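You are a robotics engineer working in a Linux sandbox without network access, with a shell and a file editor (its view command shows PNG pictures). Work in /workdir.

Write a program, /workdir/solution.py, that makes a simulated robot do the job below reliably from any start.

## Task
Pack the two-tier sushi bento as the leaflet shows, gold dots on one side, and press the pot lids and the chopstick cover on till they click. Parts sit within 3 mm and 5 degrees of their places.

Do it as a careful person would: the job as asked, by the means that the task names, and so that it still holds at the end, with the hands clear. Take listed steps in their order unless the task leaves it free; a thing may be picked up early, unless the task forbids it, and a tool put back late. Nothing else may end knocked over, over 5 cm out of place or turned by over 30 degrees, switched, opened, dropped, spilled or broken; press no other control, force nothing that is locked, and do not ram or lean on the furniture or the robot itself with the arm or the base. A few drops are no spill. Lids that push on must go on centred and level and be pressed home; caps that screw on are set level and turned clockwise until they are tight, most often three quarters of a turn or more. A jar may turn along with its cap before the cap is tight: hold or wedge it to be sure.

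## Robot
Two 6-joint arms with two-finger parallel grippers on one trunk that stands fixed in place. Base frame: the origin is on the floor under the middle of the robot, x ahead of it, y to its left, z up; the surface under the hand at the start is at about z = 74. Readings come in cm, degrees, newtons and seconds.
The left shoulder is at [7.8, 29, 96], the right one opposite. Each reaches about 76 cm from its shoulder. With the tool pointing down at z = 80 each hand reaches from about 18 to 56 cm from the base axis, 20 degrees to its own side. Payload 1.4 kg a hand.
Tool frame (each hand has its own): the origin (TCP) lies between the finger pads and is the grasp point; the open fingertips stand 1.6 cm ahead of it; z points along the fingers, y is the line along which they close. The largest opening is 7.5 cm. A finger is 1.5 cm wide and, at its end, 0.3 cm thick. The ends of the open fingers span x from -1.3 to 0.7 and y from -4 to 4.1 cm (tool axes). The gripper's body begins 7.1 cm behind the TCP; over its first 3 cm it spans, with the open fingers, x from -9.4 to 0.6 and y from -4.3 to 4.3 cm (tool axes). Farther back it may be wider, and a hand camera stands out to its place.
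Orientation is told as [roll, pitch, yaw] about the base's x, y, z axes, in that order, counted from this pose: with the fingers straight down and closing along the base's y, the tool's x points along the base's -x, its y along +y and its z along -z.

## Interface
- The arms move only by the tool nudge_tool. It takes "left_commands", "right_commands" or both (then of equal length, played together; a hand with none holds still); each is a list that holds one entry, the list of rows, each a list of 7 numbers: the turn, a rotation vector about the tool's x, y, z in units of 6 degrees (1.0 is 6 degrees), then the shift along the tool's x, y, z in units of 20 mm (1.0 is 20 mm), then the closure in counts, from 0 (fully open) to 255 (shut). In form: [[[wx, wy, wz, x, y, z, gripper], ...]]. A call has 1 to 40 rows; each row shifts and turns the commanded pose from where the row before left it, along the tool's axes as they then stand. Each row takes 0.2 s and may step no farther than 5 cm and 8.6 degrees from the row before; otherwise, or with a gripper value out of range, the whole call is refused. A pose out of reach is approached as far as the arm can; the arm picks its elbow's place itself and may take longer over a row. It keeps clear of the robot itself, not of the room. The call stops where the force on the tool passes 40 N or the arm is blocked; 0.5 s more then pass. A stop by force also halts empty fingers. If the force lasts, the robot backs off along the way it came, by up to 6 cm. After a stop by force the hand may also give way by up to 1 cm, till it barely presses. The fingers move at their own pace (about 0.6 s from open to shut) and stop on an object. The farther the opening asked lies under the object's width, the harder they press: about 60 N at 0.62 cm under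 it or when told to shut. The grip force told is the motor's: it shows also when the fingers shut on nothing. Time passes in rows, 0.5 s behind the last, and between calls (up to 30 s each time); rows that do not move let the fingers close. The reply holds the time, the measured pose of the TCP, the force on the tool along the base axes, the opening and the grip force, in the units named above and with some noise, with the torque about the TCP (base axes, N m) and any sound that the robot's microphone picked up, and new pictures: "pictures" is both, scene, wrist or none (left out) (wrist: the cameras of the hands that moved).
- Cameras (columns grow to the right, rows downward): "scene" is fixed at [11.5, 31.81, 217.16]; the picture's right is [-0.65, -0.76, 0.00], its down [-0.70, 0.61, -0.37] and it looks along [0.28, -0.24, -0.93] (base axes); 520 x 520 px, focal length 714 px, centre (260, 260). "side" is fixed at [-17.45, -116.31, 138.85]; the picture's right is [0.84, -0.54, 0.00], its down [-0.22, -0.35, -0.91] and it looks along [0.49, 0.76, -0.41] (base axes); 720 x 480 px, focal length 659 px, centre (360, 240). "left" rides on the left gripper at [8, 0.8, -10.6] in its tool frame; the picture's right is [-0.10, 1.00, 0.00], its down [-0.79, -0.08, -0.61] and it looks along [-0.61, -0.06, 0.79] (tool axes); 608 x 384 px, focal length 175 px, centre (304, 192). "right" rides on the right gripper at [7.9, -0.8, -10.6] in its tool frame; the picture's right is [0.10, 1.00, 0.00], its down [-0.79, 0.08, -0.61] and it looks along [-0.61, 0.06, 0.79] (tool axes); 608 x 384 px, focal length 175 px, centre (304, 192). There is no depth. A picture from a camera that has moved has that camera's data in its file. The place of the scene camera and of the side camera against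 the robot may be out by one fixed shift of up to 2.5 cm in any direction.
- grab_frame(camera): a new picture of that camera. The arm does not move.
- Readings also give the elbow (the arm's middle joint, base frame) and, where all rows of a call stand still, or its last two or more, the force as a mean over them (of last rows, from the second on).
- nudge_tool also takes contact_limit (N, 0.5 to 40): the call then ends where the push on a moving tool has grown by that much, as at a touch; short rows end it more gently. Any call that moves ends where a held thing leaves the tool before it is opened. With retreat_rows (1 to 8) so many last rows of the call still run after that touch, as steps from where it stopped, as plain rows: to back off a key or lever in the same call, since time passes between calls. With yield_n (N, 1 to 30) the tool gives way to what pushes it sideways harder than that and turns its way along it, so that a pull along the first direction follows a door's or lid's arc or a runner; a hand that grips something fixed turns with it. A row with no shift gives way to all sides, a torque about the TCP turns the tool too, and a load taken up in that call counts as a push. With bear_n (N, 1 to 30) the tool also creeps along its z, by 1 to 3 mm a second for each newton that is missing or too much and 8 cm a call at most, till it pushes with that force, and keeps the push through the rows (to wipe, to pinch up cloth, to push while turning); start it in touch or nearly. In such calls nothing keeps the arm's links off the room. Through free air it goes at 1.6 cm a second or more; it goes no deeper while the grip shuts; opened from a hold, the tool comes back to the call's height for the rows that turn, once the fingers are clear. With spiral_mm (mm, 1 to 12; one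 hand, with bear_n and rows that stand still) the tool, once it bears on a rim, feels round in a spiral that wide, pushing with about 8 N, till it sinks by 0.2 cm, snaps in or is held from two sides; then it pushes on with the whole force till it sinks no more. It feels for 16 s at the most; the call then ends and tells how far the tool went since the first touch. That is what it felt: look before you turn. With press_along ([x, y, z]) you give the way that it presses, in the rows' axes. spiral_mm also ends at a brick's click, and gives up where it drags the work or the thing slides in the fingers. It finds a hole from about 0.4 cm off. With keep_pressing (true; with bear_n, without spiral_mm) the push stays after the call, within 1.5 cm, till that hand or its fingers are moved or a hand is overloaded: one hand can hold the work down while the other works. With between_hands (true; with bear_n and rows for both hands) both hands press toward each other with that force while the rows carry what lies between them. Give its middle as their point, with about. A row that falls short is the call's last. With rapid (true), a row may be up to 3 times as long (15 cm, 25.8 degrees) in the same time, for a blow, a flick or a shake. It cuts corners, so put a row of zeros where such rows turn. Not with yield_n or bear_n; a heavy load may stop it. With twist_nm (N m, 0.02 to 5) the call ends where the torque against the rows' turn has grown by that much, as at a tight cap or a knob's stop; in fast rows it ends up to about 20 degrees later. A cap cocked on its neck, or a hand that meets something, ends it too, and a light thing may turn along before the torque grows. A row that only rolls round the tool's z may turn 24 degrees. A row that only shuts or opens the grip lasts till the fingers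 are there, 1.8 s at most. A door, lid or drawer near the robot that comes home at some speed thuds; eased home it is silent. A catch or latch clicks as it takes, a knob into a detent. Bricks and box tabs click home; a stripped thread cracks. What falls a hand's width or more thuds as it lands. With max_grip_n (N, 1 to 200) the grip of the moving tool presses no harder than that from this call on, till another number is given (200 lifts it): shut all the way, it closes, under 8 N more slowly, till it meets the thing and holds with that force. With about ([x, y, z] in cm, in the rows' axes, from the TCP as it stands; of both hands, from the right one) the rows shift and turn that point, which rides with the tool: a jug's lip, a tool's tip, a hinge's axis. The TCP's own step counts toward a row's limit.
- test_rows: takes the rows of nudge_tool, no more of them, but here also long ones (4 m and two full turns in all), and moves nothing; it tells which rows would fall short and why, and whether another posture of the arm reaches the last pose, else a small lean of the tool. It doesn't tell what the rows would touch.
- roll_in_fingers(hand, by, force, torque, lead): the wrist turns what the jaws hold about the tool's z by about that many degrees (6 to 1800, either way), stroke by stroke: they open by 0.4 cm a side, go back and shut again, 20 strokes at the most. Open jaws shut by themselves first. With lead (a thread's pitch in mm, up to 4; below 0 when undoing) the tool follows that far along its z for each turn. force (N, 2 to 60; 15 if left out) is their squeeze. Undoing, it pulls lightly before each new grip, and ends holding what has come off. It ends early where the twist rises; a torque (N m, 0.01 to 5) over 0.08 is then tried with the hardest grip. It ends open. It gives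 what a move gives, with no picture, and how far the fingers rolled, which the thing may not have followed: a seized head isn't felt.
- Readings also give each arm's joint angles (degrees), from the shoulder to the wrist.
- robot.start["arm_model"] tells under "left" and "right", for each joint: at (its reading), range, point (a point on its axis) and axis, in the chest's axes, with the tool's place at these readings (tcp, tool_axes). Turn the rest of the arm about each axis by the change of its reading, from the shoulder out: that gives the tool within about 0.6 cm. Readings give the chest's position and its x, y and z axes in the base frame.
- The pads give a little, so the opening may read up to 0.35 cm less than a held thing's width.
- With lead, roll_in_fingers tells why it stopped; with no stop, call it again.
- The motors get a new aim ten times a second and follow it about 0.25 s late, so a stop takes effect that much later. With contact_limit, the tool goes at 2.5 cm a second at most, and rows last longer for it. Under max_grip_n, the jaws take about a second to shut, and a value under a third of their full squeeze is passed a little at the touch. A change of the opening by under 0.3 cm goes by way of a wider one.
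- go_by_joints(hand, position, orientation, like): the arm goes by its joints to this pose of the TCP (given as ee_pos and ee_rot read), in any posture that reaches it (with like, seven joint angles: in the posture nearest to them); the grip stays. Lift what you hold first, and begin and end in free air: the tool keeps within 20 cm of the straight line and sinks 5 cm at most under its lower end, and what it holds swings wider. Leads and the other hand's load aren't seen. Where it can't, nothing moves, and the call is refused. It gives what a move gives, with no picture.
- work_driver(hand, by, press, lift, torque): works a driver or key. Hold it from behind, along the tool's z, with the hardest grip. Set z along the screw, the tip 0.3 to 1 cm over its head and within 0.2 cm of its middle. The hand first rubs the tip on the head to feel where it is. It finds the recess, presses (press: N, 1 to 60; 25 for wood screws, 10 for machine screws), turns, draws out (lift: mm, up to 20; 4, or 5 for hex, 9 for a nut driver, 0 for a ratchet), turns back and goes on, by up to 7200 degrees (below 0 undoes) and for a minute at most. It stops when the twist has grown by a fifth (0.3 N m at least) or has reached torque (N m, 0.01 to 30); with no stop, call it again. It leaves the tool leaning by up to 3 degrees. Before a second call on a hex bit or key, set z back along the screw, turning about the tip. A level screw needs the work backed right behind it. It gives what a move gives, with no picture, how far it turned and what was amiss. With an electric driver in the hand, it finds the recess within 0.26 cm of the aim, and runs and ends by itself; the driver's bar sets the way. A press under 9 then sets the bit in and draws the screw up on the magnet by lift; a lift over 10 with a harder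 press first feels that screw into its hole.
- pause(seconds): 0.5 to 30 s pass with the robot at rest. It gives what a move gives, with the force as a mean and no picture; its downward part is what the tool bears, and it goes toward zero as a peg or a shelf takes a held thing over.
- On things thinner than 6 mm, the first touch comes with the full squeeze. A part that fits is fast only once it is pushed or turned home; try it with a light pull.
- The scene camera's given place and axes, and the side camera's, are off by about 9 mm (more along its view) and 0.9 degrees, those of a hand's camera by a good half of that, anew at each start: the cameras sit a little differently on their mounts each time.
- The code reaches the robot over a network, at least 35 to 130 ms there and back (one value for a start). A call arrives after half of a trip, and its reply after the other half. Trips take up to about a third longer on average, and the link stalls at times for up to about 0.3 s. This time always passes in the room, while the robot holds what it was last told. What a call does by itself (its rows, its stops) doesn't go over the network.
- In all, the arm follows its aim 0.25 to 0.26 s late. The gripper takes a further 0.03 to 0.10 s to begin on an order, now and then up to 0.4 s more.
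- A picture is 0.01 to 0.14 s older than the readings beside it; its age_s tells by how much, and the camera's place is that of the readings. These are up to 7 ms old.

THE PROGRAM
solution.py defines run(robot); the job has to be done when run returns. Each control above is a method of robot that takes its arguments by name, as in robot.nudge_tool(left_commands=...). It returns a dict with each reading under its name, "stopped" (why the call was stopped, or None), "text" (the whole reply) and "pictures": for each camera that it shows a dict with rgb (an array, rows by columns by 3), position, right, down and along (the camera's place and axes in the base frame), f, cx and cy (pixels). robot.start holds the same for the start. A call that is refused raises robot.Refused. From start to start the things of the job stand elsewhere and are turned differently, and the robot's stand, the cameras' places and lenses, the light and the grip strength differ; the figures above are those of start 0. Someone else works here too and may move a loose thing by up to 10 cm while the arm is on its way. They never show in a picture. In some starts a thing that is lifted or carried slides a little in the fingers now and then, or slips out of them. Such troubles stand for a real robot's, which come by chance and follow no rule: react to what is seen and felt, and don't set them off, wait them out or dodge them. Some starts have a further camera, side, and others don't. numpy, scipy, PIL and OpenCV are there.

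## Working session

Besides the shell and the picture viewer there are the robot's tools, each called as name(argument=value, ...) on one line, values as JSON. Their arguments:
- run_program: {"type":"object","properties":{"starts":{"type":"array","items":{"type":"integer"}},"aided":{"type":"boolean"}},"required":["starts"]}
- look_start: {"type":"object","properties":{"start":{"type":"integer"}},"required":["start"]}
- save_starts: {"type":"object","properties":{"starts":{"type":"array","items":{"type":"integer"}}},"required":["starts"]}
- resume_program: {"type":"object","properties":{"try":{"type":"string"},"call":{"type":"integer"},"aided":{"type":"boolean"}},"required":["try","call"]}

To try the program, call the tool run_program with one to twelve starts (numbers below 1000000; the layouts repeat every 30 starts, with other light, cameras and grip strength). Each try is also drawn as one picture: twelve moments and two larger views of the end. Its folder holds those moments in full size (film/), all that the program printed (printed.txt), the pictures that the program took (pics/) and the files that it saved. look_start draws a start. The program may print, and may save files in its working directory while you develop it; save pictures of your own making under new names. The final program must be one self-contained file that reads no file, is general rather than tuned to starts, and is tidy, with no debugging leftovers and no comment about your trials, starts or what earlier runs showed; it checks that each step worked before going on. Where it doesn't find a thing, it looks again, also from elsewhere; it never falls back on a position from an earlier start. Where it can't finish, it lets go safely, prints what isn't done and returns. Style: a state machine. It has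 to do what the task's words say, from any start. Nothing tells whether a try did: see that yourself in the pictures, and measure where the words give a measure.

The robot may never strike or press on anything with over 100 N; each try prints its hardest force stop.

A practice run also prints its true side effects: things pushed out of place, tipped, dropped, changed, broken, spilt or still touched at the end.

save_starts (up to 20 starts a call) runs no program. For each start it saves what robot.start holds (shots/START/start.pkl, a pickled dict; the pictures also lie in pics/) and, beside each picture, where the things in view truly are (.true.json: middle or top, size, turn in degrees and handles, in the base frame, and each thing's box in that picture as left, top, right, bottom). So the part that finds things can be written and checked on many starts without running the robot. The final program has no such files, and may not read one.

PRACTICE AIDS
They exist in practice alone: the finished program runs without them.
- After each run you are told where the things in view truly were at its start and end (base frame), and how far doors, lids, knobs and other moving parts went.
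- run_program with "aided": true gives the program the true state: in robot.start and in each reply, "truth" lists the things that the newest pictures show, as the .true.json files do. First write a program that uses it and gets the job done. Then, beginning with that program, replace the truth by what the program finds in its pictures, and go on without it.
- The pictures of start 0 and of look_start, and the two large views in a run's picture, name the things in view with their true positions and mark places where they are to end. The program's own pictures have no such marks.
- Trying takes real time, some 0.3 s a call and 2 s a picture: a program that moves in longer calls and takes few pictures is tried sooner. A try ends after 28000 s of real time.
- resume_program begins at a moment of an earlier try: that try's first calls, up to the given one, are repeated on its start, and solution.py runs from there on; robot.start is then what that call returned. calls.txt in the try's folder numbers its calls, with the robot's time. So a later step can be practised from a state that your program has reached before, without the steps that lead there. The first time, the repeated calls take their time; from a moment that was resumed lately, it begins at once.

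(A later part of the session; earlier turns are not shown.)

run_program(starts=[1,13,15,9,21], aided=true)

```text
start 1: the program ran to its end; ended at 343 s after 158 calls; force stops 0; side effects: none; picture: runs/027_start1/film.png
truly, at the start (base frame, cm): black bento tier middle [52.4, -19.8, 76.1], turned -87.0 degrees; red bento tier middle [61.4, -43.2, 76.4], turned -88.0 degrees; bento divider middle [38.0, 20.6, 75.9], turned -90.0 degrees; bento divider middle [41.2, 20.6, 75.9], turned -90.0 degrees; bento divider middle [44.4, 20.6, 75.9], turned -90.0 degrees; carrot maki middle [77.8, 9.6, 75.3], turned 16.0 degrees; carrot maki middle [55.6, 31.5, 75.3], turned -49.0 degrees; avocado maki middle [50.1, 4.1, 75.8], turned 178.0 degrees; avocado maki middle [60.7, 9.3, 75.9], turned 47.0 degrees; cabbage maki middle [69.5, 29.2, 75.3], turned -71.0 degrees; cabbage maki middle [73.2, 15.5, 75.3], turned 90.0 degrees; rice paper roll middle [40.9, 8.6, 75.5], turned 89.0 degrees; rice ball middle [38.9, -4.3, 75.8], turned 166.0 degrees; peanut sauce pot middle [34.0, -59.0, 75.1], turned 57.0 degrees; chilli sauce pot middle [44.1, -62.6, 75.1], turned -35.0 degrees; bento lid middle [42.8, -43.0, 75.2], turned -92.0 degrees
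truly, at the end (base frame, cm): black bento tier middle [52.4, -19.8, 76.1], turned -87.0 degrees; red bento tier middle [61.4, -43.2, 76.4], turned -88.0 degrees; bento divider middle [38.0, 20.6, 75.9], turned -90.0 degrees; bento divider middle [41.2, 20.6, 75.9], turned -90.0 degrees; bento divider middle [44.4, 20.6, 75.9], turned -90.0 degrees; carrot maki middle [71.7, 9.8, 75.3], turned 15.0 degrees; carrot maki middle [55.6, 31.5, 75.3], turned -49.0 degrees; avocado maki middle [50.1, 4.1, 75.8], turned 178.0 degrees; avocado maki middle [60.7, 9.3, 75.9], turned 47.0 degrees; cabbage maki middle [69.5, 29.2, 75.3], turned -71.0 degrees; cabbage maki middle [73.2, 15.5, 75.3], turned 90.0 degrees; rice paper roll middle [40.9, 8.6, 75.5], turned 89.0 degrees; rice ball middle [38.9, -4.3, 75.8], turned 166.0 degrees; peanut sauce pot middle [34.0, -59.0, 75.1], turned 57.0 degrees; chilli sauce pot middle [44.1, -62.6, 75.1], turned -35.0 degrees; bento lid middle [42.8, -43.0, 75.2], turned -92.0 degrees

start 13: the program ran to its end; ended at 436 s after 227 calls; force stops 0; side effects: none; picture: runs/027_start13/film.png
truly, at the start (base frame, cm): black bento tier middle [47.4, -27.0, 76.1], turned -94.0 degrees; red bento tier middle [58.5, -51.3, 76.4], turned -79.0 degrees; bento divider middle [32.8, 11.0, 75.9], turned -90.0 degrees; bento divider middle [36.0, 11.0, 75.9], turned -90.0 degrees; bento divider middle [39.2, 11.0, 75.9], turned -90.0 degrees; carrot maki middle [45.2, 14.8, 75.6], turned 76.0 degrees; carrot maki middle [60.2, -8.4, 75.9], turned -30.0 degrees; avocado maki middle [59.5, -1.4, 75.9], turned 81.0 degrees; avocado maki middle [53.6, -8.5, 75.9], turned 44.0 degrees; cabbage maki middle [76.0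, 5.4, 75.3], turned 22.0 degrees; cabbage maki middle [29.1, -5.0, 75.3], turned -171.0 degrees; rice paper roll middle [28.2, 3.9, 75.5], turned 180.0 degrees; rice ball middle [40.9, -8.4, 75.7], turned -69.0 degrees; peanut sauce pot middle [31.1, -65.9, 75.1], turned -44.0 degrees; chilli sauce pot middle [68.2, -68.5, 75.1], turned 161.0 degrees; bento lid middle [41.6, -49.6, 75.2], turned -90.0 degrees
truly, at the end (base frame, cm): black bento tier middle [47.4, -27.0, 76.1], turned -94.0 degrees; red bento tier middle [58.5, -51.3, 76.4], turned -79.0 degrees; bento divider middle [32.8, 11.0, 75.9], turned -90.0 degrees; bento divider middle [36.0, 11.0, 75.9], turned -90.0 degrees; bento divider middle [39.2, 11.0, 75.9], turned -90.0 degrees; carrot maki middle [45.2, 14.8, 75.6], turned 76.0 degrees; carrot maki middle [60.2, -8.4, 75.9], turned -30.0 degrees; avocado maki middle [59.5, -1.4, 75.9], turned 81.0 degrees; avocado maki middle [53.6, -8.5, 75.9], turned 44.0 degrees; cabbage maki middle [69.0, 11.1, 75.3], turned 30.0 degrees; cabbage maki middle [29.1, -5.0, 75.3], turned -171.0 degrees; rice paper roll middle [28.2, 3.9, 75.5], turned 180.0 degrees; rice ball middle [40.9, -8.4, 75.7], turned -69.0 degrees; peanut sauce pot middle [31.1, -65.9, 75.1], turned -44.0 degrees; chilli sauce pot middle [63.4, -69.4, 75.1], turned 158.0 degrees; bento lid middle [41.6, -49.6, 75.2], turned -90.0 degrees

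start 15: the program ran to its end; ended at 323 s after 114 calls; force stops 0; side effects: none; picture: runs/027_start15/film.png
truly, at the start (base frame, cm): black bento tier middle [46.1, -21.1, 76.1], turned -86.0 degrees; red bento tier middle [57.0, -44.0, 76.4], turned -90.0 degrees; bento divider middle [30.5, 15.3, 75.9], turned -83.0 degrees; bento divider middle [33.7, 15.7, 75.9], turned -83.0 degrees; bento divider middle [36.9, 16.1, 75.9], turned -83.0 degrees; carrot maki middle [70.1, 2.4, 75.3], turned 15.0 degrees; carrot maki middle [59.4, 10.9, 75.7], turned -67.0 degrees; avocado maki middle [34.2, -7.8, 75.3], turned -13.0 degrees; avocado maki middle [48.9, 24.1, 75.9], turned 44.0 degrees; cabbage maki middle [76.1, 9.1, 75.3], turned -148.0 degrees; cabbage maki middle [43.9, 10.5, 75.9], turned -179.0 degrees; rice paper roll middle [45.7, -2.6, 75.9], turned 8.0 degrees; rice ball middle [33.9, 3.1, 75.8], turned 65.0 degrees; peanut sauce pot middle [50.0, -70.1, 75.1], turned -118.0 degrees; chilli sauce pot middle [28.9, -48.4, 75.1], turned -108.0 degrees; bento lid middle [41.0, -46.7, 75.2], turned -85.0 degrees
truly, at the end (base frame, cm): black bento tier middle [46.1, -21.1, 76.1], turned -86.0 degrees; red bento tier middle [57.0, -44.0, 76.4], turned -90.0 degrees; bento divider middle [30.5, 15.3, 75.9], turned -83.0 degrees; bento divider middle [33.7, 15.7, 75.9], turned -83.0 degrees; bento divider middle [36.9, 16.1, 75.9], turned -83.0 degrees; carrot maki middle [70.1, 2.4, 75.3], turned 15.0 degrees; carrot maki middle [59.4, 10.9, 75.7], turned -67.0 degrees; avocado maki middle [34.2, -7.8, 75.3], turned -13.0 degrees; avocado maki middle [48.9, 24.1, 75.9], turned 44.0 degrees; cabbage maki middle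 [73.6, 9.9, 75.3], turned -148.0 degrees; cabbage maki middle [43.9, 10.5, 75.9], turned -179.0 degrees; rice paper roll middle [45.7, -2.6, 75.9], turned 8.0 degrees; rice ball middle [33.9, 3.1, 75.8], turned 65.0 degrees; peanut sauce pot middle [50.0, -70.1, 75.1], turned -118.0 degrees; chilli sauce pot middle [28.9, -48.4, 75.1], turned -108.0 degrees; bento lid middle [41.0, -46.7, 75.2], turned -85.0 degrees

start 9: the program ran to its end; ended at 753 s after 376 calls; force stops 0; side effects: none; picture: runs/027_start9/film.png
truly, at the start (base frame, cm): black bento tier middle [46.7, -28.2, 76.1], turned -93.0 degrees; red bento tier middle [56.0, -54.4, 76.4], turned -85.0 degrees; bento divider middle [32.0, 9.6, 75.9], turned -81.0 degrees; bento divider middle [35.2, 10.1, 75.9], turned -81.0 degrees; bento divider middle [38.3, 10.6, 75.9], turned -81.0 degrees; carrot maki middle [44.8, -11.2, 75.3], turned 138.0 degrees; carrot maki middle [44.9, 15.1, 75.3], turned 137.0 degrees; avocado maki middle [28.1, -15.2, 75.3], turned 3.0 degrees; avocado maki middle [44.0, -3.0, 75.3], turned 77.0 degrees; cabbage maki middle [45.8, 6.7, 75.3], turned 6.0 degrees; cabbage maki middle [66.4, -1.5, 75.7], turned 5.0 degrees; rice paper roll middle [73.8, -1.5, 75.5], turned 32.0 degrees; rice ball middle [31.6, -5.9, 75.7], turned -63.0 degrees; peanut sauce pot middle [42.8, -86.2, 75.1], turned 110.0 degrees; chilli sauce pot middle [42.7, -74.9, 75.1], turned -142.0 degrees; bento lid middle [36.9, -54.3, 75.2], turned -83.0 degrees
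truly, at the end (base frame, cm): black bento tier middle [46.7, -28.2, 76.1], turned -93.0 degrees; red bento tier middle [56.0, -54.4, 76.4], turned -85.0 degrees; bento divider middle [32.0, 9.6, 75.9], turned -81.0 degrees; bento divider middle [35.2, 10.1, 75.9], turned -81.0 degrees; bento divider middle [38.3, 10.6, 75.9], turned -81.0 degrees; carrot maki middle [44.8, -11.2, 75.3], turned 138.0 degrees; carrot maki middle [44.9, 15.1, 75.3], turned 137.0 degrees; avocado maki middle [28.1, -15.2, 75.3], turned 3.0 degrees; avocado maki middle [44.0, -3.0, 75.3], turned 77.0 degrees; cabbage maki middle [45.8, 6.7, 75.3], turned 6.0 degrees; cabbage maki middle [66.4, -1.4, 75.7], turned 5.0 degrees; rice paper roll middle [74.2, -2.3, 75.5], turned 32.0 degrees; rice ball middle [31.6, -5.9, 75.7], turned -63.0 degrees; peanut sauce pot middle [42.8, -86.2, 75.1], turned 110.0 degrees; chilli sauce pot middle [42.7, -74.9, 75.1], turned -142.0 degrees; bento lid middle [36.9, -54.3, 75.2], turned -83.0 degrees

start 21: the program ran to its end; ended at 341 s after 149 calls; force stops 0; side effects: none; picture: runs/027_start21/film.png
truly, at the start (base frame, cm): black bento tier middle [46.9, -23.3, 76.1], turned -95.0 degrees; red bento tier middle [56.2, -46.9, 76.4], turned -89.0 degrees; bento divider middle [32.1, 12.5, 75.9], turned -94.0 degrees; bento divider middle [35.3, 12.3, 75.9], turned -94.0 degrees; bento divider middle [38.4, 12.1, 75.9], turned -94.0 degrees; carrot maki middle [71.4, 6.9, 75.3], turned -83.0 degrees; carrot maki middle [39.5, -6.0, 75.8], turned 122.0 degrees; avocado maki middle [61.3, -9.6, 75.6], turned 28.0 degrees; avocado maki middle [51.2, 24.4, 75.3], turned -102.0 degrees; cabbage maki middle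 [59.0, 0.1, 75.9], turned 129.0 degrees; cabbage maki middle [60.6, 23.5, 75.3], turned -150.0 degrees; rice paper roll middle [48.1, 12.3, 76.1], turned 137.0 degrees; rice ball middle [32.5, -2.5, 75.5], turned 55.0 degrees; peanut sauce pot middle [28.6, -56.5, 75.1], turned 63.0 degrees; chilli sauce pot middle [66.3, -70.1, 75.1], turned -157.0 degrees; bento lid middle [39.9, -49.1, 75.2], turned -88.0 degrees
truly, at the end (base frame, cm): black bento tier middle [46.9, -23.3, 76.1], turned -95.0 degrees; red bento tier middle [56.2, -46.9, 76.4], turned -89.0 degrees; bento divider middle [32.1, 12.5, 75.9], turned -94.0 degrees; bento divider middle [35.3, 12.3, 75.9], turned -94.0 degrees; bento divider middle [38.4, 12.1, 75.9], turned -94.0 degrees; carrot maki middle [71.4, 6.9, 75.3], turned -83.0 degrees; carrot maki middle [39.5, -6.0, 75.8], turned 122.0 degrees; avocado maki middle [61.3, -9.6, 75.6], turned 28.0 degrees; avocado maki middle [51.2, 24.4, 75.3], turned -102.0 degrees; cabbage maki middle [59.0, 0.1, 75.9], turned 129.0 degrees; cabbage maki middle [60.6, 23.5, 75.3], turned -150.0 degrees; rice paper roll middle [48.1, 12.3, 76.1], turned 137.0 degrees; rice ball middle [32.5, -2.5, 75.5], turned 55.0 degrees; peanut sauce pot middle [28.6, -56.5, 75.1], turned 63.0 degrees; chilli sauce pot middle [64.1, -70.4, 75.1], turned -158.0 degrees; bento lid middle [39.9, -49.1, 75.2], turned -88.0 degrees
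```

```bash
cd /workdir && cp -r m bak/m_0500 && ls runs | tail -20 && for k in 9 15; do echo "== $k"; grep -E "TROUBLE|drag|DRAG END" runs/027_start$k/log.txt | cut -c1-220 | head -40; done
```

```text
023_start13
023_start15
023_start18
023_start19
023_start21
023_start23
023_start6
023_start9
024_start20
024_start6
025_start20
026_start1
026_start13
026_start18
026_start2
027_start1
027_start13
027_start15
027_start21
027_start9
== 9
  48 drag 3 [ 22.76  89.14  18.86  12.56 -14.55 -99.52] [-1.22 -0.21  4.  ] [-2.    0.05  0.  ]
  71   dragged [ 0.42 -0.16 -0.04] [ 0.55 -0.1   0.05] [1.6, 0.5, 3.6]
  73   dragged [ 0.23 -0.38 -0.51] [ 0.19 -0.04  0.01] [1.2, 0.4, 2.4]
  81 drag 2 [ 22.88  83.35  36.06  -2.88 -14.88 -98.37] [-1.34 -0.06  3.9 ] [-0.67 -0.74  0.  ]
 100   dragged [ 0.36  0.69 -0.25] [ 0.34  0.22 -0.01] [0.7, 0.8, 2.6]
 106 TROUBLE the rice paper roll does not come nearer
 114 drag 9 [ 23.35  85.48  31.4   -0.33 -14.99 -98.42] [-1.23  0.55  3.9 ] [-2.39 -7.5   0.  ]
 133   dragged [ 0.26  0.55 -0.13] [ 0.27  0.01 -0.01] [2.4, 1.8, 2.1]
 135   dragged [ 0.12  0.91 -0.1 ] [0.25 0.37 0.  ] [0.2, 1.2, 3.6]
 137   dragged [ 0.3   0.2  -0.33] [ 0.13 -0.    0.  ] [1.1, 1.2, 2.1]
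 139   dragged [-0.08 -1.12 -2.56] [0.08 0.82 0.02] [1.2, 0.6, 0.9]
 141   dragged [-0.38 -0.37 -2.58] [0.54 1.08 0.  ] [0.8, 0.3, -0.8]
 150 drag 6 [ 22.56  82.78  37.16  -3.44 -14.93 -98.22] [-0.97  1.32  3.9 ] [-1.57 -4.69  0.  ]
 164 TROUBLE the fingers do not come down on the rice paper roll
 173 drag 3 [ 22.81  88.11  24.5   -0.21 -15.57 -67.22] [-0.97  0.39  3.79] [-1.35 -1.45  0.  ]
 194   dragged [ 0.08  0.24 -0.09] [ 3.13  0.02 -0.24] [0.7, 1.4, 2.9]
 200 DRAG END rice paper roll 75.92457140960269 6
 202 drag 4 [-42.62  89.05  20.58  14.05   1.95 -90.76] [-1.32  1.43  2.2 ] [-1.28  2.7   0.  ]
 223   dragged [ 0.25 -0.42 -0.33] [0. 0. 0.] [1.3, -1.8, 1.9]
 225   dragged [ 0.16 -0.61 -0.36] [0. 0. 0.] [1.3, -1.6, 2.6]
 227   dragged [ 0.17 -0.69 -0.37] [0. 0. 0.] [0.7, -1.6, 2.5]
 236 drag 4 [-42.31  86.99  24.74  11.88   1.96 -90.89] [-0.45  0.37  2.2 ] [-2.3   1.92  0.  ]
 258   dragged [ 0.34 -0.12 -0.22] [0. 0. 0.] [1.2, -1.3, 1.5]
 260   dragged [ 0.33 -0.15 -0.28] [0. 0. 0.] [2.4, -1.7, 2.3]
 262   dragged [ 0.44 -0.22 -0.32] [0. 0. 0.] [1.2, -1.7, 2.3]
 271 drag 2 [-41.61  77.22  37.09  13.21   1.37 -60.99] [-1.03  0.84  2.29] [-0.78  0.63  0.  ]
 294   dragged [ 0.38 -0.23 -0.04] [0. 0. 0.] [2.0, -0.9, 2.1]
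 301 TROUBLE the pot lid does not come nearer
 307 drag 2 [-41.07  78.38  34.58  14.51   1.3  -61.02] [-0.25  0.98  2.29] [-0.98 -0.18  0.  ]
 330   dragged [ 0.62 -0.18 -0.04] [0. 0. 0.] [1.8, -1.4, 1.9]
 337 TROUBLE the pot lid does not come nearer
 343 drag 3 [-41.69  76.1   39.3   12.03   1.29 -61.03] [-1.03  0.84  2.29] [-0.05  1.98  0.  ]
 366   dragged [ 0.15 -0.57 -0.1 ] [0. 0. 0.] [-0.3, -1.1, 2.4]
 368   dragged [ 0.12 -0.59 -0.12] [0. 0. 0.] [0.2, -2.1, 2.6]
 375 DRAG END pot lid 68.9581200979955 6
== 15
  50 TROUBLE the pot lid is out of reach
  56 TROUBLE the pot lid is out of reach
  62 TROUBLE the pot lid is out of reach
  68 TROUBLE the pot lid is out of reach
  74 TROUBLE the pot lid is out of reach
  77 DRAG END pot lid 74.05105963848483 6
  79 drag 4 [-15.99  83.34  36.31  -8.21  11.58  95.64] [-0.24 -0.33  3.5 ] [-2.86  0.84  0.  ]
 101   dragged [ 0.54 -0.2   0.06] [ 0.16 -0.09  0.01] [1.5, 0.6, 2.7]
 103   dragged [ 0.54 -0.13  0.04] [ 0.03 -0.02 -0.01] [1.0, -0.7, 1.9]
 105   dragged [ 0.57 -0.12  0.02] [ 0.1  -0.03 -0.  ] [0.8, 0.2, 2.5]
 113 DRAG END cabbage maki 71.27568761774096 2
```

```bash
cd /workdir && wc -l m/*.py && cat m/h_task.py
```

```text
   244 m/a_geometry.py
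   229 m/b_parts.py
   289 m/c_vision.py
   256 m/d_world.py
   210 m/e_arm.py
   156 m/f_sight.py
   466 m/g_space.py
   482 m/h_task.py
  2332 total


# -------------------------------------------------------------------------------------- the job

# A step puts a part of some kind on its seat in the frame of the host, through close fits that begin at
# some height over the seat and have so much play along its x and y. A part with a push is pressed on till it clicks.
Step = namedtuple('Step', 'kind host seat gates push', defaults=((), 0.0))
Gate = namedtuple('Gate', 'height play')
# A move takes a part to a seat; with no host, that is a free spot from where another move can take it on.
Move = namedtuple('Move', 'cost arm grasp host seat')

UPPER_FLOOR = FOOT + FLOOR
SLOT, RIM, RING = [Gate(3.8, (0.3, 0)), Gate(2.85, (0, 0.09))], [Gate(FOOT, (0.1, 0.1))], [Gate(0.5, (0.15, 0.15))]
STEPS = [
    *(Step(DIVIDER, BLACK_TIER, upright(x, 0, FLOOR, 90), SLOT) for x in (SLOT_X, -SLOT_X)),
    *(Step(MAKI[filling], BLACK_TIER, shift(x, y, FLOOR))
      for filling, x in (('carrot', -CELL_X), ('avocado', 0), ('cabbage', CELL_X)) for y in (ROW_Y, -ROW_Y)),
    Step(RED_TIER, BLACK_TIER, shift(z=TIER_HEIGHT - FOOT), RIM),
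    Step(DIVIDER, RED_TIER, upright(SLOT_X, 0, UPPER_FLOOR, 90), SLOT),
    Step(CHILLI_POT, RED_TIER, shift(CELL_X, ROW_Y, UPPER_FLOOR), RING),
    Step(PEANUT_POT, RED_TIER, shift(CELL_X, -ROW_Y, UPPER_FLOOR), RING),
    *(Step(POT_LID, pot, shift(z=1.6), [Gate(0.6, (0.12, 0.12))], 25) for pot in (CHILLI_POT, PEANUT_POT)),
    Step(ROLL, RED_TIER, shift(-6.3, 0, UPPER_FLOOR)),
    Step(BALL, RED_TIER, shift(-0.6, 0, UPPER_FLOOR)),
    Step(LID, RED_TIER, shift(z=TIER_HEIGHT), RIM),
    *(Step(CHOPSTICK, LID, shift(0, y, CRADLE_BED), [Gate(0.9, (0, 0.2))]) for y in (CRADLE_Y, -CRADLE_Y)),
    Step(COVER, LID, shift(z=PLATE_TOP), [Gate(1.5, (0.15, 0.15))], 34),
]
KINDS = [step.kind for step in STEPS]
NUDGES = np.array([(1, 0), (-1, 0), (0, 1), (0, -1), (1, 1), (-1, -1), (1, -1), (-1, 1), (2, 0), (-2, 0), (0, 2), (0, -2)])
PATIENCE = 8


class State(Enum):
    SURVEY = auto()
    CHOOSE = auto()
    SEARCH = auto()
    LOCATE = auto()
    PLAN = auto()
    DRAW_NEARER = auto()
    APPROACH = auto()
    GRASP = auto()
    CARRY = auto()
    SET_DOWN = auto()
    LAY_ASIDE = auto()
    RELEASE = auto()
    PRESS = auto()
    CHECK = auto()
    INSPECT = auto()
    RECOVER = auto()
    PUT_BACK = auto()
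    FINISH = auto()
    DONE = auto()


class Job:
    """The state machine. Each state is a method that returns the next state."""

    def __init__(self, robot):
        self.robot, self.space = robot, Workspace(robot)
        self.model = self.space.model
        self.placed, self.uncovered = [None] * len(STEPS), []
        self.troubles, self.redone, self.dragged = [[] for _ in STEPS], [0] * len(STEPS), [0] * len(STEPS)
        self.index, self.part, self.move, self.origin, self.clicks = 0, None, None, None, 0

    def run(self, state):
        while state is not State.DONE:
            state = checkpoint(self, state)  #D
            try:
                state = getattr(self, state.name.lower())()
            except (Trouble, self.robot.Refused, np.linalg.LinAlgError) as trouble:
                log('TROUBLE', trouble)  #D
                state = self.after(state, trouble)
        if not all(self.placed):
            print('Not done:', ', '.join(step.kind.name for step, part in zip(STEPS, self.placed) if not part))
            print('Because', self.troubles[self.index][-1])

    def after(self, state, trouble):
        """The state that follows some trouble."""
        self.troubles[self.index].append(str(trouble))
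        if not self.given_up():
            return State.SURVEY if state is State.SURVEY else State.RECOVER
        if state is State.FINISH:
            return State.DONE
        return State.PUT_BACK if state is not State.PUT_BACK and self.move and self.move.arm.held else State.FINISH

    def given_up(self):
        return len(self.troubles[self.index]) > PATIENCE or self.redone[self.index] > 4

    @property
    def step(self):
        return STEPS[self.index]

    def parts(self, kind):
        return [part for part in self.model.parts if part.kind is kind]

    def seat(self, step):
        return self.parts(step.host)[0].world() @ step.seat

    def goal(self, offset=(0, 0)):
        """Where the present move is to leave the part."""
        return nearest_turn(self.part.kind.period, self.seat(self.step) @ shift(*offset), self.part.world())

    def grip(self):
        """Where the tool has to be to grasp the part."""
        grasp = self.move.grasp.reaching()
        return nearest_turn(self.part.kind.period, grasp.basis(self.part), self.move.arm.pose() @ inverse(grasp.pose)) @ grasp.pose

    def holding(self):
        """Whether the fingers stand as wide as the part."""
        return max(self.move.grasp.width - 0.6, 0.1) < self.move.arm.width < self.move.grasp.width + 0.6

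    def sits(self, index, within):
        """Measures by sight whether the part of a step sits in its place."""
        step, part = STEPS[index], self.placed[index]
        host = self.parts(step.host)[0]
        if not (self.space.oversee if host.kind.mark and not part.kind.large else self.space.identify)(part, host):
            return False
        seat = nearest_turn(part.kind.period, self.seat(step), part.world())
        log('CHECK', part, step_of(inverse(seat) @ part.world()) * [1, 1, 1, 57, 57, 57])  #D
        above, lean = (0.3, 1.5) if part.kind.large else (0.8, 12) if part.kind is DIVIDER else (0.35, 6)
        if abs(miss(part.world(), seat)[1]) > above or lean_of(part.world()) > lean:
            return False
        self.model.lay_flat(part, host, step.seat)
        aside, _, turned = miss(part.world(), nearest_turn(part.kind.period, self.seat(step), part.world()))
        log('  flat', step_of(inverse(self.seat(step)) @ part.world())[:2], '%.2f %.1f' % (aside, turned))  #D
        compare(self.space, [part, host])  #D
        return aside < (0.6 if part.kind is DIVIDER else 0.45 if step.gates else within) and turned < 18 * within

    def undo(self, index):
        """Marks a step as still to be done."""
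        self.index, self.placed[index] = index, None
        self.redone[index] += 1
        if self.given_up():
            raise Trouble(f'the {self.step.kind.name} does not stay in its place')

    # States

    def survey(self):
        """Finds everything from above, and learns the errors of arms and cameras."""
        space = self.space
        space.look_from_above()
        self.model.parts.clear()
        space.find(LEAFLET, 1, [space.scene])
        dark = space.add(BLACK_TIER, min(space.candidates(LID, [space.scene], 2), key=lambda hit: abs(hit.y)))
        space.calibrate(space.right, dark, (BLACK_TIER, LID))
        space.register(dark)
        for kind in (LID if dark.kind is BLACK_TIER else BLACK_TIER, RED_TIER, COVER):
            for part in space.find(kind, 1, [space.scene] + space.recent):
                space.register(part)
        space.complete(KINDS)
        snap(space, space.scene, space.overhead, [], [])  #D
        space.calibrate(space.left, dark, (dark.kind,))
        if not any(map(space.identify, self.parts(BLACK_TIER))):
            raise Trouble('the black tier is not to be found')
        space.extent = cv2.convexHull(np.vstack(list(space.plans().values())))
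        return State.CHOOSE

    def choose(self):
        """Takes up the first step that is not done, with the part for it that lies nearest to its seat."""
        if all(self.placed):
            return State.FINISH
        self.index = self.placed.index(None)
        if self.step.kind.large and self.uncovered:
            return State.INSPECT
        loose = [part for part in self.parts(self.step.kind) if part not in self.placed]
        if not loose:
            return State.SEARCH
        self.part = min(loose, key=lambda part: miss(part.world(), self.seat(self.step))[0])
        return State.LOCATE

    def search(self):
        """Looks all over the table for a part that is not where it was."""
        self.part = self.space.seek(self.step.kind)
        if not self.part:
            raise Trouble(f'the {self.step.kind.name} is not to be found')
        return State.PLAN

    def locate(self):
        if not self.space.confirm(self.part):
            raise Trouble(f'the {self.part} is not where it was')
        return State.PLAN

    def plan(self):
        """Chooses the arm and the grasp, and a spot to set the part down on the way if one move will not do."""
        space, part, seat = self.space, self.part, self.seat(self.step)
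        moves, detour = [], 20 if part.kind is DIVIDER else 8 if part.kind.large else 2.5
        for arm in space.arms:
            cost, grasp = space.best_grasp(arm, part, None, seat, True)
            moves.append(Move(cost, arm, grasp, self.parts(self.step.host)[0], self.step.seat))
        self.move = min(moves, key=lambda move: move.cost)
        if self.move.cost > detour + 1.5:
            for spot in space.free_spots(part, seat):
                onward = detour + min(space.best_grasp(arm, part, spot, seat, True, self.move.cost)[0] for arm in space.arms)
                for arm in space.arms:
                    cost, grasp = space.best_grasp(arm, part, None, spot, False, self.move.cost - onward)
                    if cost + onward < self.move.cost:
                        self.move = Move(cost + onward, arm, grasp, None, spot)
        if self.move.grasp is None:
            return State.DRAW_NEARER
        log('move', part, self.move.arm.side, '%.1f' % self.move.cost, self.move.host, step_of(self.move.grasp.pose @ DOWN) * [1, 1, 1, 57, 57, 57])  #D
        return State.APPROACH

    def draw_nearer(self):
        """Drags a part to where it is easy to grasp, with the shut fingers on its top."""
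        space, part = self.space, self.part
        arm, start = space.nearest_arm(part.world()[:3, 3]), part.world()
        self.dragged[self.index] += 1
        if self.dragged[self.index] > PATIENCE:
            raise Trouble(f'the {part} is out of reach')
        tools = space.drag_plan(arm, part)
        log('drag', len(tools), arm.tool.angles_for(tools[0]), (tools[0] - start)[:3, 3], (tools[-1] - tools[0])[:3, 3])  #D
        space.lift(arm)
        arm.shut(20)
        space.travel(arm, space.hover(arm, tools[0]))
        for height in (1.5, -1.0):
            if space.look(arm, part)[0] is False or miss(part.world(), start)[0] > 2:
                raise Trouble(f'the {part} is not where it was')
            tool = shift(*(part.world() - start)[:3, 3]) @ tools[0]
            arm.settle(shift(z=miss(arm.pose(), tool)[1]) @ tool, 0.2, 0.5)
            arm.descend(tool, height, 0.4)
        if abs(miss(arm.pose(), tool)[1]) > 0.8:
            raise Trouble(f'the fingers do not come down on the {part}')
        offset, lag = shift(*(arm.pose() - tools[0])[:3, 3]), 0
        for tool in tools[1:]:
            before, expected = arm.pose(), part.world()
            arm.stroke(offset @ tool, 5 if part.kind.large else 3)
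            expected = part.pose = shift(*(arm.pose() - before)[:2, 3]) @ expected
            self.model.loosen(part, spread(0.3, 0, 0, 2))
            seen = space.look(arm, part)[0]
            lag += miss(part.world(), expected)[0]
            log('  dragged', (arm.pose() - tool)[:3, 3], (part.world() - expected)[:3, 3], arm.reply[arm.side + '_force'])  #D
            if seen is False or lag > part.kind.radius / 2 + 0.2:
                break
        arm.ease()
        arm.rise(2.5)
        if not space.confirm(part) or miss(part.world(), start)[0] < 0.3:
            raise Trouble(f'the {part} does not come nearer')
        return State.PLAN

    def approach(self):
        """Brings the open fingers about the part; where one of them is lower, it comes down well clear of the part."""
        space, part, (_, arm, grasp, _, _) = self.space, self.part, self.move
        planned = space.effort(arm, part, grasp.basis(part), grasp.reaching(), 1.6)[1]
        if planned is None:
            raise Trouble(f'the {part} is out of reach')
        closing = planned[:3, 1]
        clear = shift(*-1.3 * closing[:2] * closing[2])
        arm.opening = min(grasp.width + 1.6, WIDEST)
        space.travel(arm, space.hover(arm, clear @ planned))
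        for height in (min(part.kind.height, 2.5) + 0.3, 0):
            if not space.look(arm, part)[0] or miss(self.grip(), planned)[0] > 2.5:
                raise Trouble(f'the {part} is not where it was')
            arm.settle(shift(z=miss(arm.pose(), self.grip())[1]) @ clear @ self.grip(), 0.15, 1.0)
            arm.descend(clear @ self.grip(), height)
            if miss(arm.pose(), self.grip())[1] > height + 0.5 + abs(closing[2]):
                raise Trouble(f'the fingers met something on their way to the {part}')
        return State.GRASP

    def grasp(self):
        """Shuts the fingers, lifts the part a little and makes sure that it has come along."""
        space, part, (_, arm, grasp, _, _) = self.space, self.part, self.move
        space.look(arm, part)
        if not arm.settle(self.grip(), 0.08, 0.15):
            arm.slide(self.grip())
        arm.shut(part.kind.squeeze)
        log('width', arm.width, grasp.width, arm.reply[arm.side + '_gripper_force'], step_of(inverse(self.grip()) @ arm.pose()) * [1, 1, 1, 57, 57, 57])  #D
        if not self.holding():
            raise Trouble(f'the fingers missed the {part}')
        space.take_hold(arm, part, grasp)
        self.origin = arm.pose()
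        arm.rise(2.0)
        seen = space.look(arm, part)[0]
        if (seen is False and grasp.width < 1) or not self.holding():
            raise Trouble(f'the {part} has not come along')
        log('in hand', step_of(part.pose @ grasp.pose) * [1, 1, 1, 57, 57, 57])  #D
        return State.CARRY if self.move.host else State.LAY_ASIDE

    def lower_at(self, tool):
        """Sets the held part down on the table with the tool at this pose; tells whether its way was free."""
        space, arm = self.space, self.move.arm
        space.travel(arm, space.hover(arm, tool, 2))
        arm.settle(shift(z=miss(arm.pose(), tool)[1]) @ tool, 0.2, 0.5)
        arm.descend(tool, -1.5, 0.5)
        if not self.holding():
            raise Trouble(f'the {self.part} is not in the hand')
        return miss(arm.pose(), tool)[1] < 1.0

    def lay_aside(self):
        """Sets the part down on the free spot."""
        space, part, (_, arm, grasp, _, spot) = self.space, self.part, self.move
        tool = space.effort(arm, part, spot, grasp, 0.8)[1]
        if tool is None or not self.lower_at(tool):
            space.bad_spots.append(spot[:2, 3])
            raise Trouble(f'the {part} meets something on its way down')
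        space.let_go(arm, None)
        return State.LOCATE

    def carry(self):
        """Takes the part over its seat; a large one stays high, so that it does not hide its host."""
        space, part, (_, arm, grasp, host, seat) = self.space, self.part, self.move
        tool = space.effort(arm, part, host.world() @ seat, grasp._replace(pose=inverse(part.pose)), 0.8)[1]
        if tool is None:
            tool = space.effort(arm, part, host.world() @ seat, grasp, 0.8)[1]
        if tool is None:
            raise Trouble(f'the {part} cannot be set down as it is held')
        space.travel(arm, space.hover(arm, tool, 7 if part.kind.large else 2))
        return State.SET_DOWN

    def watch(self):
        """Looks at the held part and its host, and tells how far the part is from its goal."""
        seen = self.space.look(self.move.arm, self.part, self.move.host)
        if not self.holding():
            raise Trouble(f'the {self.part} is not in the hand')
        if seen[1] is False:
            raise Trouble(f'the {self.move.host} is not where it was')
        return miss(self.part.world(), self.goal())

    def align(self, offset, height, within):
        """Brings the held part to this height over its seat, by sight; tells whether it got there."""
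        arm, part = self.move.arm, self.part
        for _ in range(5):
            self.watch()
            tool = self.goal(offset) @ inverse(part.pose)
            aside, above, turned = miss(part.world(), self.goal(offset))
            log('  align %.2f: %.2f %.2f %.1f' % (height, aside, above, turned))  #D
            error, low = aside + turned * DEG * part.kind.radius / 3, above < height + 0.3
            if error < within and low:
                break
            if error > 0.3 and not low:
                arm.settle(shift(z=above) @ tool, 0.15, 0.5)
            if not arm.descend(tool, height if above < height + 4 else height + 2):
                return False
            if above < height + 4 and not arm.settle(shift(z=height) @ tool, within * 0.6, 0.15):
                return False
            if error < 2 * within and low:
                break
        return True

    def enter(self, gate, offset):
        """Lowers the held part through a close fit; where it meets an edge it is lifted and tried a little
        aside. Gives the offset at which it went in. A large part hides its host, so it is left on the edge,
        where both can be seen before it is taken up again."""
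        arm, part, last = self.move.arm, self.part, gate is self.step.gates[-1]
        nudges = [nudge * gate.play for nudge in NUDGES if (nudge * gate.play != 0).sum() == (nudge != 0).sum()]
        nudges = [0, 0] + (nudges[:8] if self.redone[self.index] or not part.kind.large else [])
        for tries, nudge in enumerate(nudges, 1):
            if self.align(offset + nudge, gate.height + (0.5 if part.kind.radius > 6 else 0.35), 0.1):
                tool = self.goal(offset + nudge) @ inverse(part.pose)
                arm.descend(tool, gate.height - (0.2 if last else 0.75), 0.3)
                if last:
                    arm.descend(tool, -1.0)
            if last and self.step.push and arm.clicks == self.clicks:
                arm.push(place(part.pose, part.kind.height * UP[None])[0], 10, gate.height + 0.3)
            height = self.watch()[1]
            log('  seated?', offset + nudge, step_of(inverse(self.goal()) @ part.world()) * [1, 1, 1, 57, 57, 57], arm.clicks - self.clicks)  #D
            deep = gate.height - 0.25 if self.step.push else min(gate.height / 2 + 0.03, 0.6) if last else gate.height - 0.5
            if height < deep or (self.step.push and arm.clicks > self.clicks):
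                return offset + nudge
            if part.kind.large and tries == len(nudges) and height < gate.height + 0.5:
                return offset + nudge
            arm.rise(max(gate.height - height, 0) + 1.0)
        raise Trouble(f'the {part} does not go in')

    def set_down(self):
        """Lowers the part onto its seat. One that has no close fit there is then slid to its exact place."""
        (_, arm, _, host, seat), part = self.move, self.part
        self.clicks, offset = arm.clicks, np.zeros(2)
        if self.step.gates:
            for gate in self.step.gates:
                offset = self.enter(gate, offset)
            return State.RELEASE
        if self.align(offset, 0.35, 0.1):
            arm.descend(self.goal() @ inverse(part.pose), -1.0, 0.4)
        height = self.watch()[1]
        log('  seated?', step_of(inverse(self.goal()) @ part.world()) * [1, 1, 1, 57, 57, 57])  #D
        if height > 0.45:
            raise Trouble(f'the {part} meets something on its way down')
        self.model.lay_flat(part, host, seat)
        for _ in range(3):
            aside, _, turned = miss(part.world(), self.goal())
            log('  shove %.2f %.1f' % (aside, turned))  #D
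            if aside < 0.1 and turned < 2:
                break
            arm.settle(shift(z=0.05) @ self.goal() @ inverse(part.pose), 0.06, 0.1)
            self.watch()
        return State.RELEASE

    def release(self):
        arm = self.move.arm
        self.space.let_go(arm, self.move.host)
        return State.PRESS if self.step.push and arm.clicks == self.clicks else State.CHECK

    def press(self):
        """Presses the part home with the shut fingers."""
        space, part, arm = self.space, self.part, self.move.arm
        seen = space.identify(part, self.move.host)
        log('before press', step_of(inverse(self.goal()) @ part.world()) * [1, 1, 1, 57, 57, 57])  #D
        if not seen or miss(part.world(), self.goal())[0] > 0.35:
            return State.CHECK
        for x in (0, 7, -7) if part.kind.large else (0,):
            top = np.array([[x, 0, part.kind.height]])
            tool = space.poke(arm, place(part.world(), top)[0])
            arm.shut(20)
            space.travel(arm, space.hover(arm, tool, 2))
            space.look(arm, self.move.host, part)
            tool = space.poke(arm, place(part.world(), top)[0])
            arm.descend(tool, 0.5)
            arm.settle(shift(z=0.5) @ tool, 0.1, 0.2)
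            arm.descend(tool, -1.0, 0.4)
            arm.push(FINGERTIP * UP, self.step.push, 1.5)
            log('pressed', miss(arm.pose(), tool), arm.clicks - self.clicks)  #D
            arm.rise(2.0)
            if arm.clicks > self.clicks:
                break
        return State.CHECK

    def check(self):
        """Accepts the step if its part has clicked, or sits well."""
        self.placed[self.index] = self.part
        if self.step.push:
            self.sits(self.index, 0.27)  #D
            if self.move.arm.clicks == self.clicks:
                self.undo(self.index)
        elif self.sits(self.index, 0.2 if self.redone[self.index] < 2 else 0.27):
            self.uncovered += [] if self.step.gates else [self.index]
        else:
            self.undo(self.index)
        return State.CHOOSE

    def inspect(self):
        """Makes sure that the parts have stayed in their places, before they are covered."""
        while self.uncovered:
            index = self.uncovered[-1]
            well = self.sits(index, 0.27)
            self.uncovered.pop()
            if not well:
                self.undo(index)
                break
        return State.CHOOSE

    def recover(self):
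        """Gets the hands clear, and finds out what has moved."""
        space, arm = self.space, self.move and self.move.arm
        if arm and arm.held and not self.holding():
            seat = self.seat(self.step)
            inside = self.parts(BLACK_TIER)[0].kind.hull.distance(
                place(inverse(self.parts(BLACK_TIER)[0].world()), arm.held.world()[None, :3, 3]) * [1, 1, 0], 1) < 0.5
            space.drop(arm, seat[2, 3] if inside else rest_height(self.part.kind), spread(1.5, 0.5, 8, 15))
            arm.open(self.move.grasp.width + 0.8)
            if space.confirm(self.part):
                return State.PLAN
        elif arm and not arm.held and not arm.opening:
            arm.open(arm.width + 1.0)
        again = len(self.troubles[self.index]) % 3 == 0 and self.step.kind is not DIVIDER
        if arm and arm.held and (self.step.kind.large or again or not self.move.host):
            return State.PUT_BACK
        space.refresh(KINDS)
        if arm and arm.held:
            if not space.identify(self.move.host):
                raise Trouble(f'the {self.move.host} is not to be found')
            return State.CARRY
        return State.CHOOSE

    def put_back(self):
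        """Lays the held part down where it was taken from."""
        self.lower_at(self.origin)
        self.space.let_go(self.move.arm, None)
        return State.FINISH if self.given_up() else State.LOCATE

    def finish(self):
        """Takes the hands clear; what one still holds is first lowered till it rests."""
        for arm in self.space.arms:
            if arm.held:
                arm.descend(arm.pose(), TABLE - arm.held.world()[2, 3] - 0.5)
                self.space.let_go(arm, None)
            self.space.park(arm)
        return State.DONE


def run(robot):
    Job(robot).run(State.SURVEY)
```

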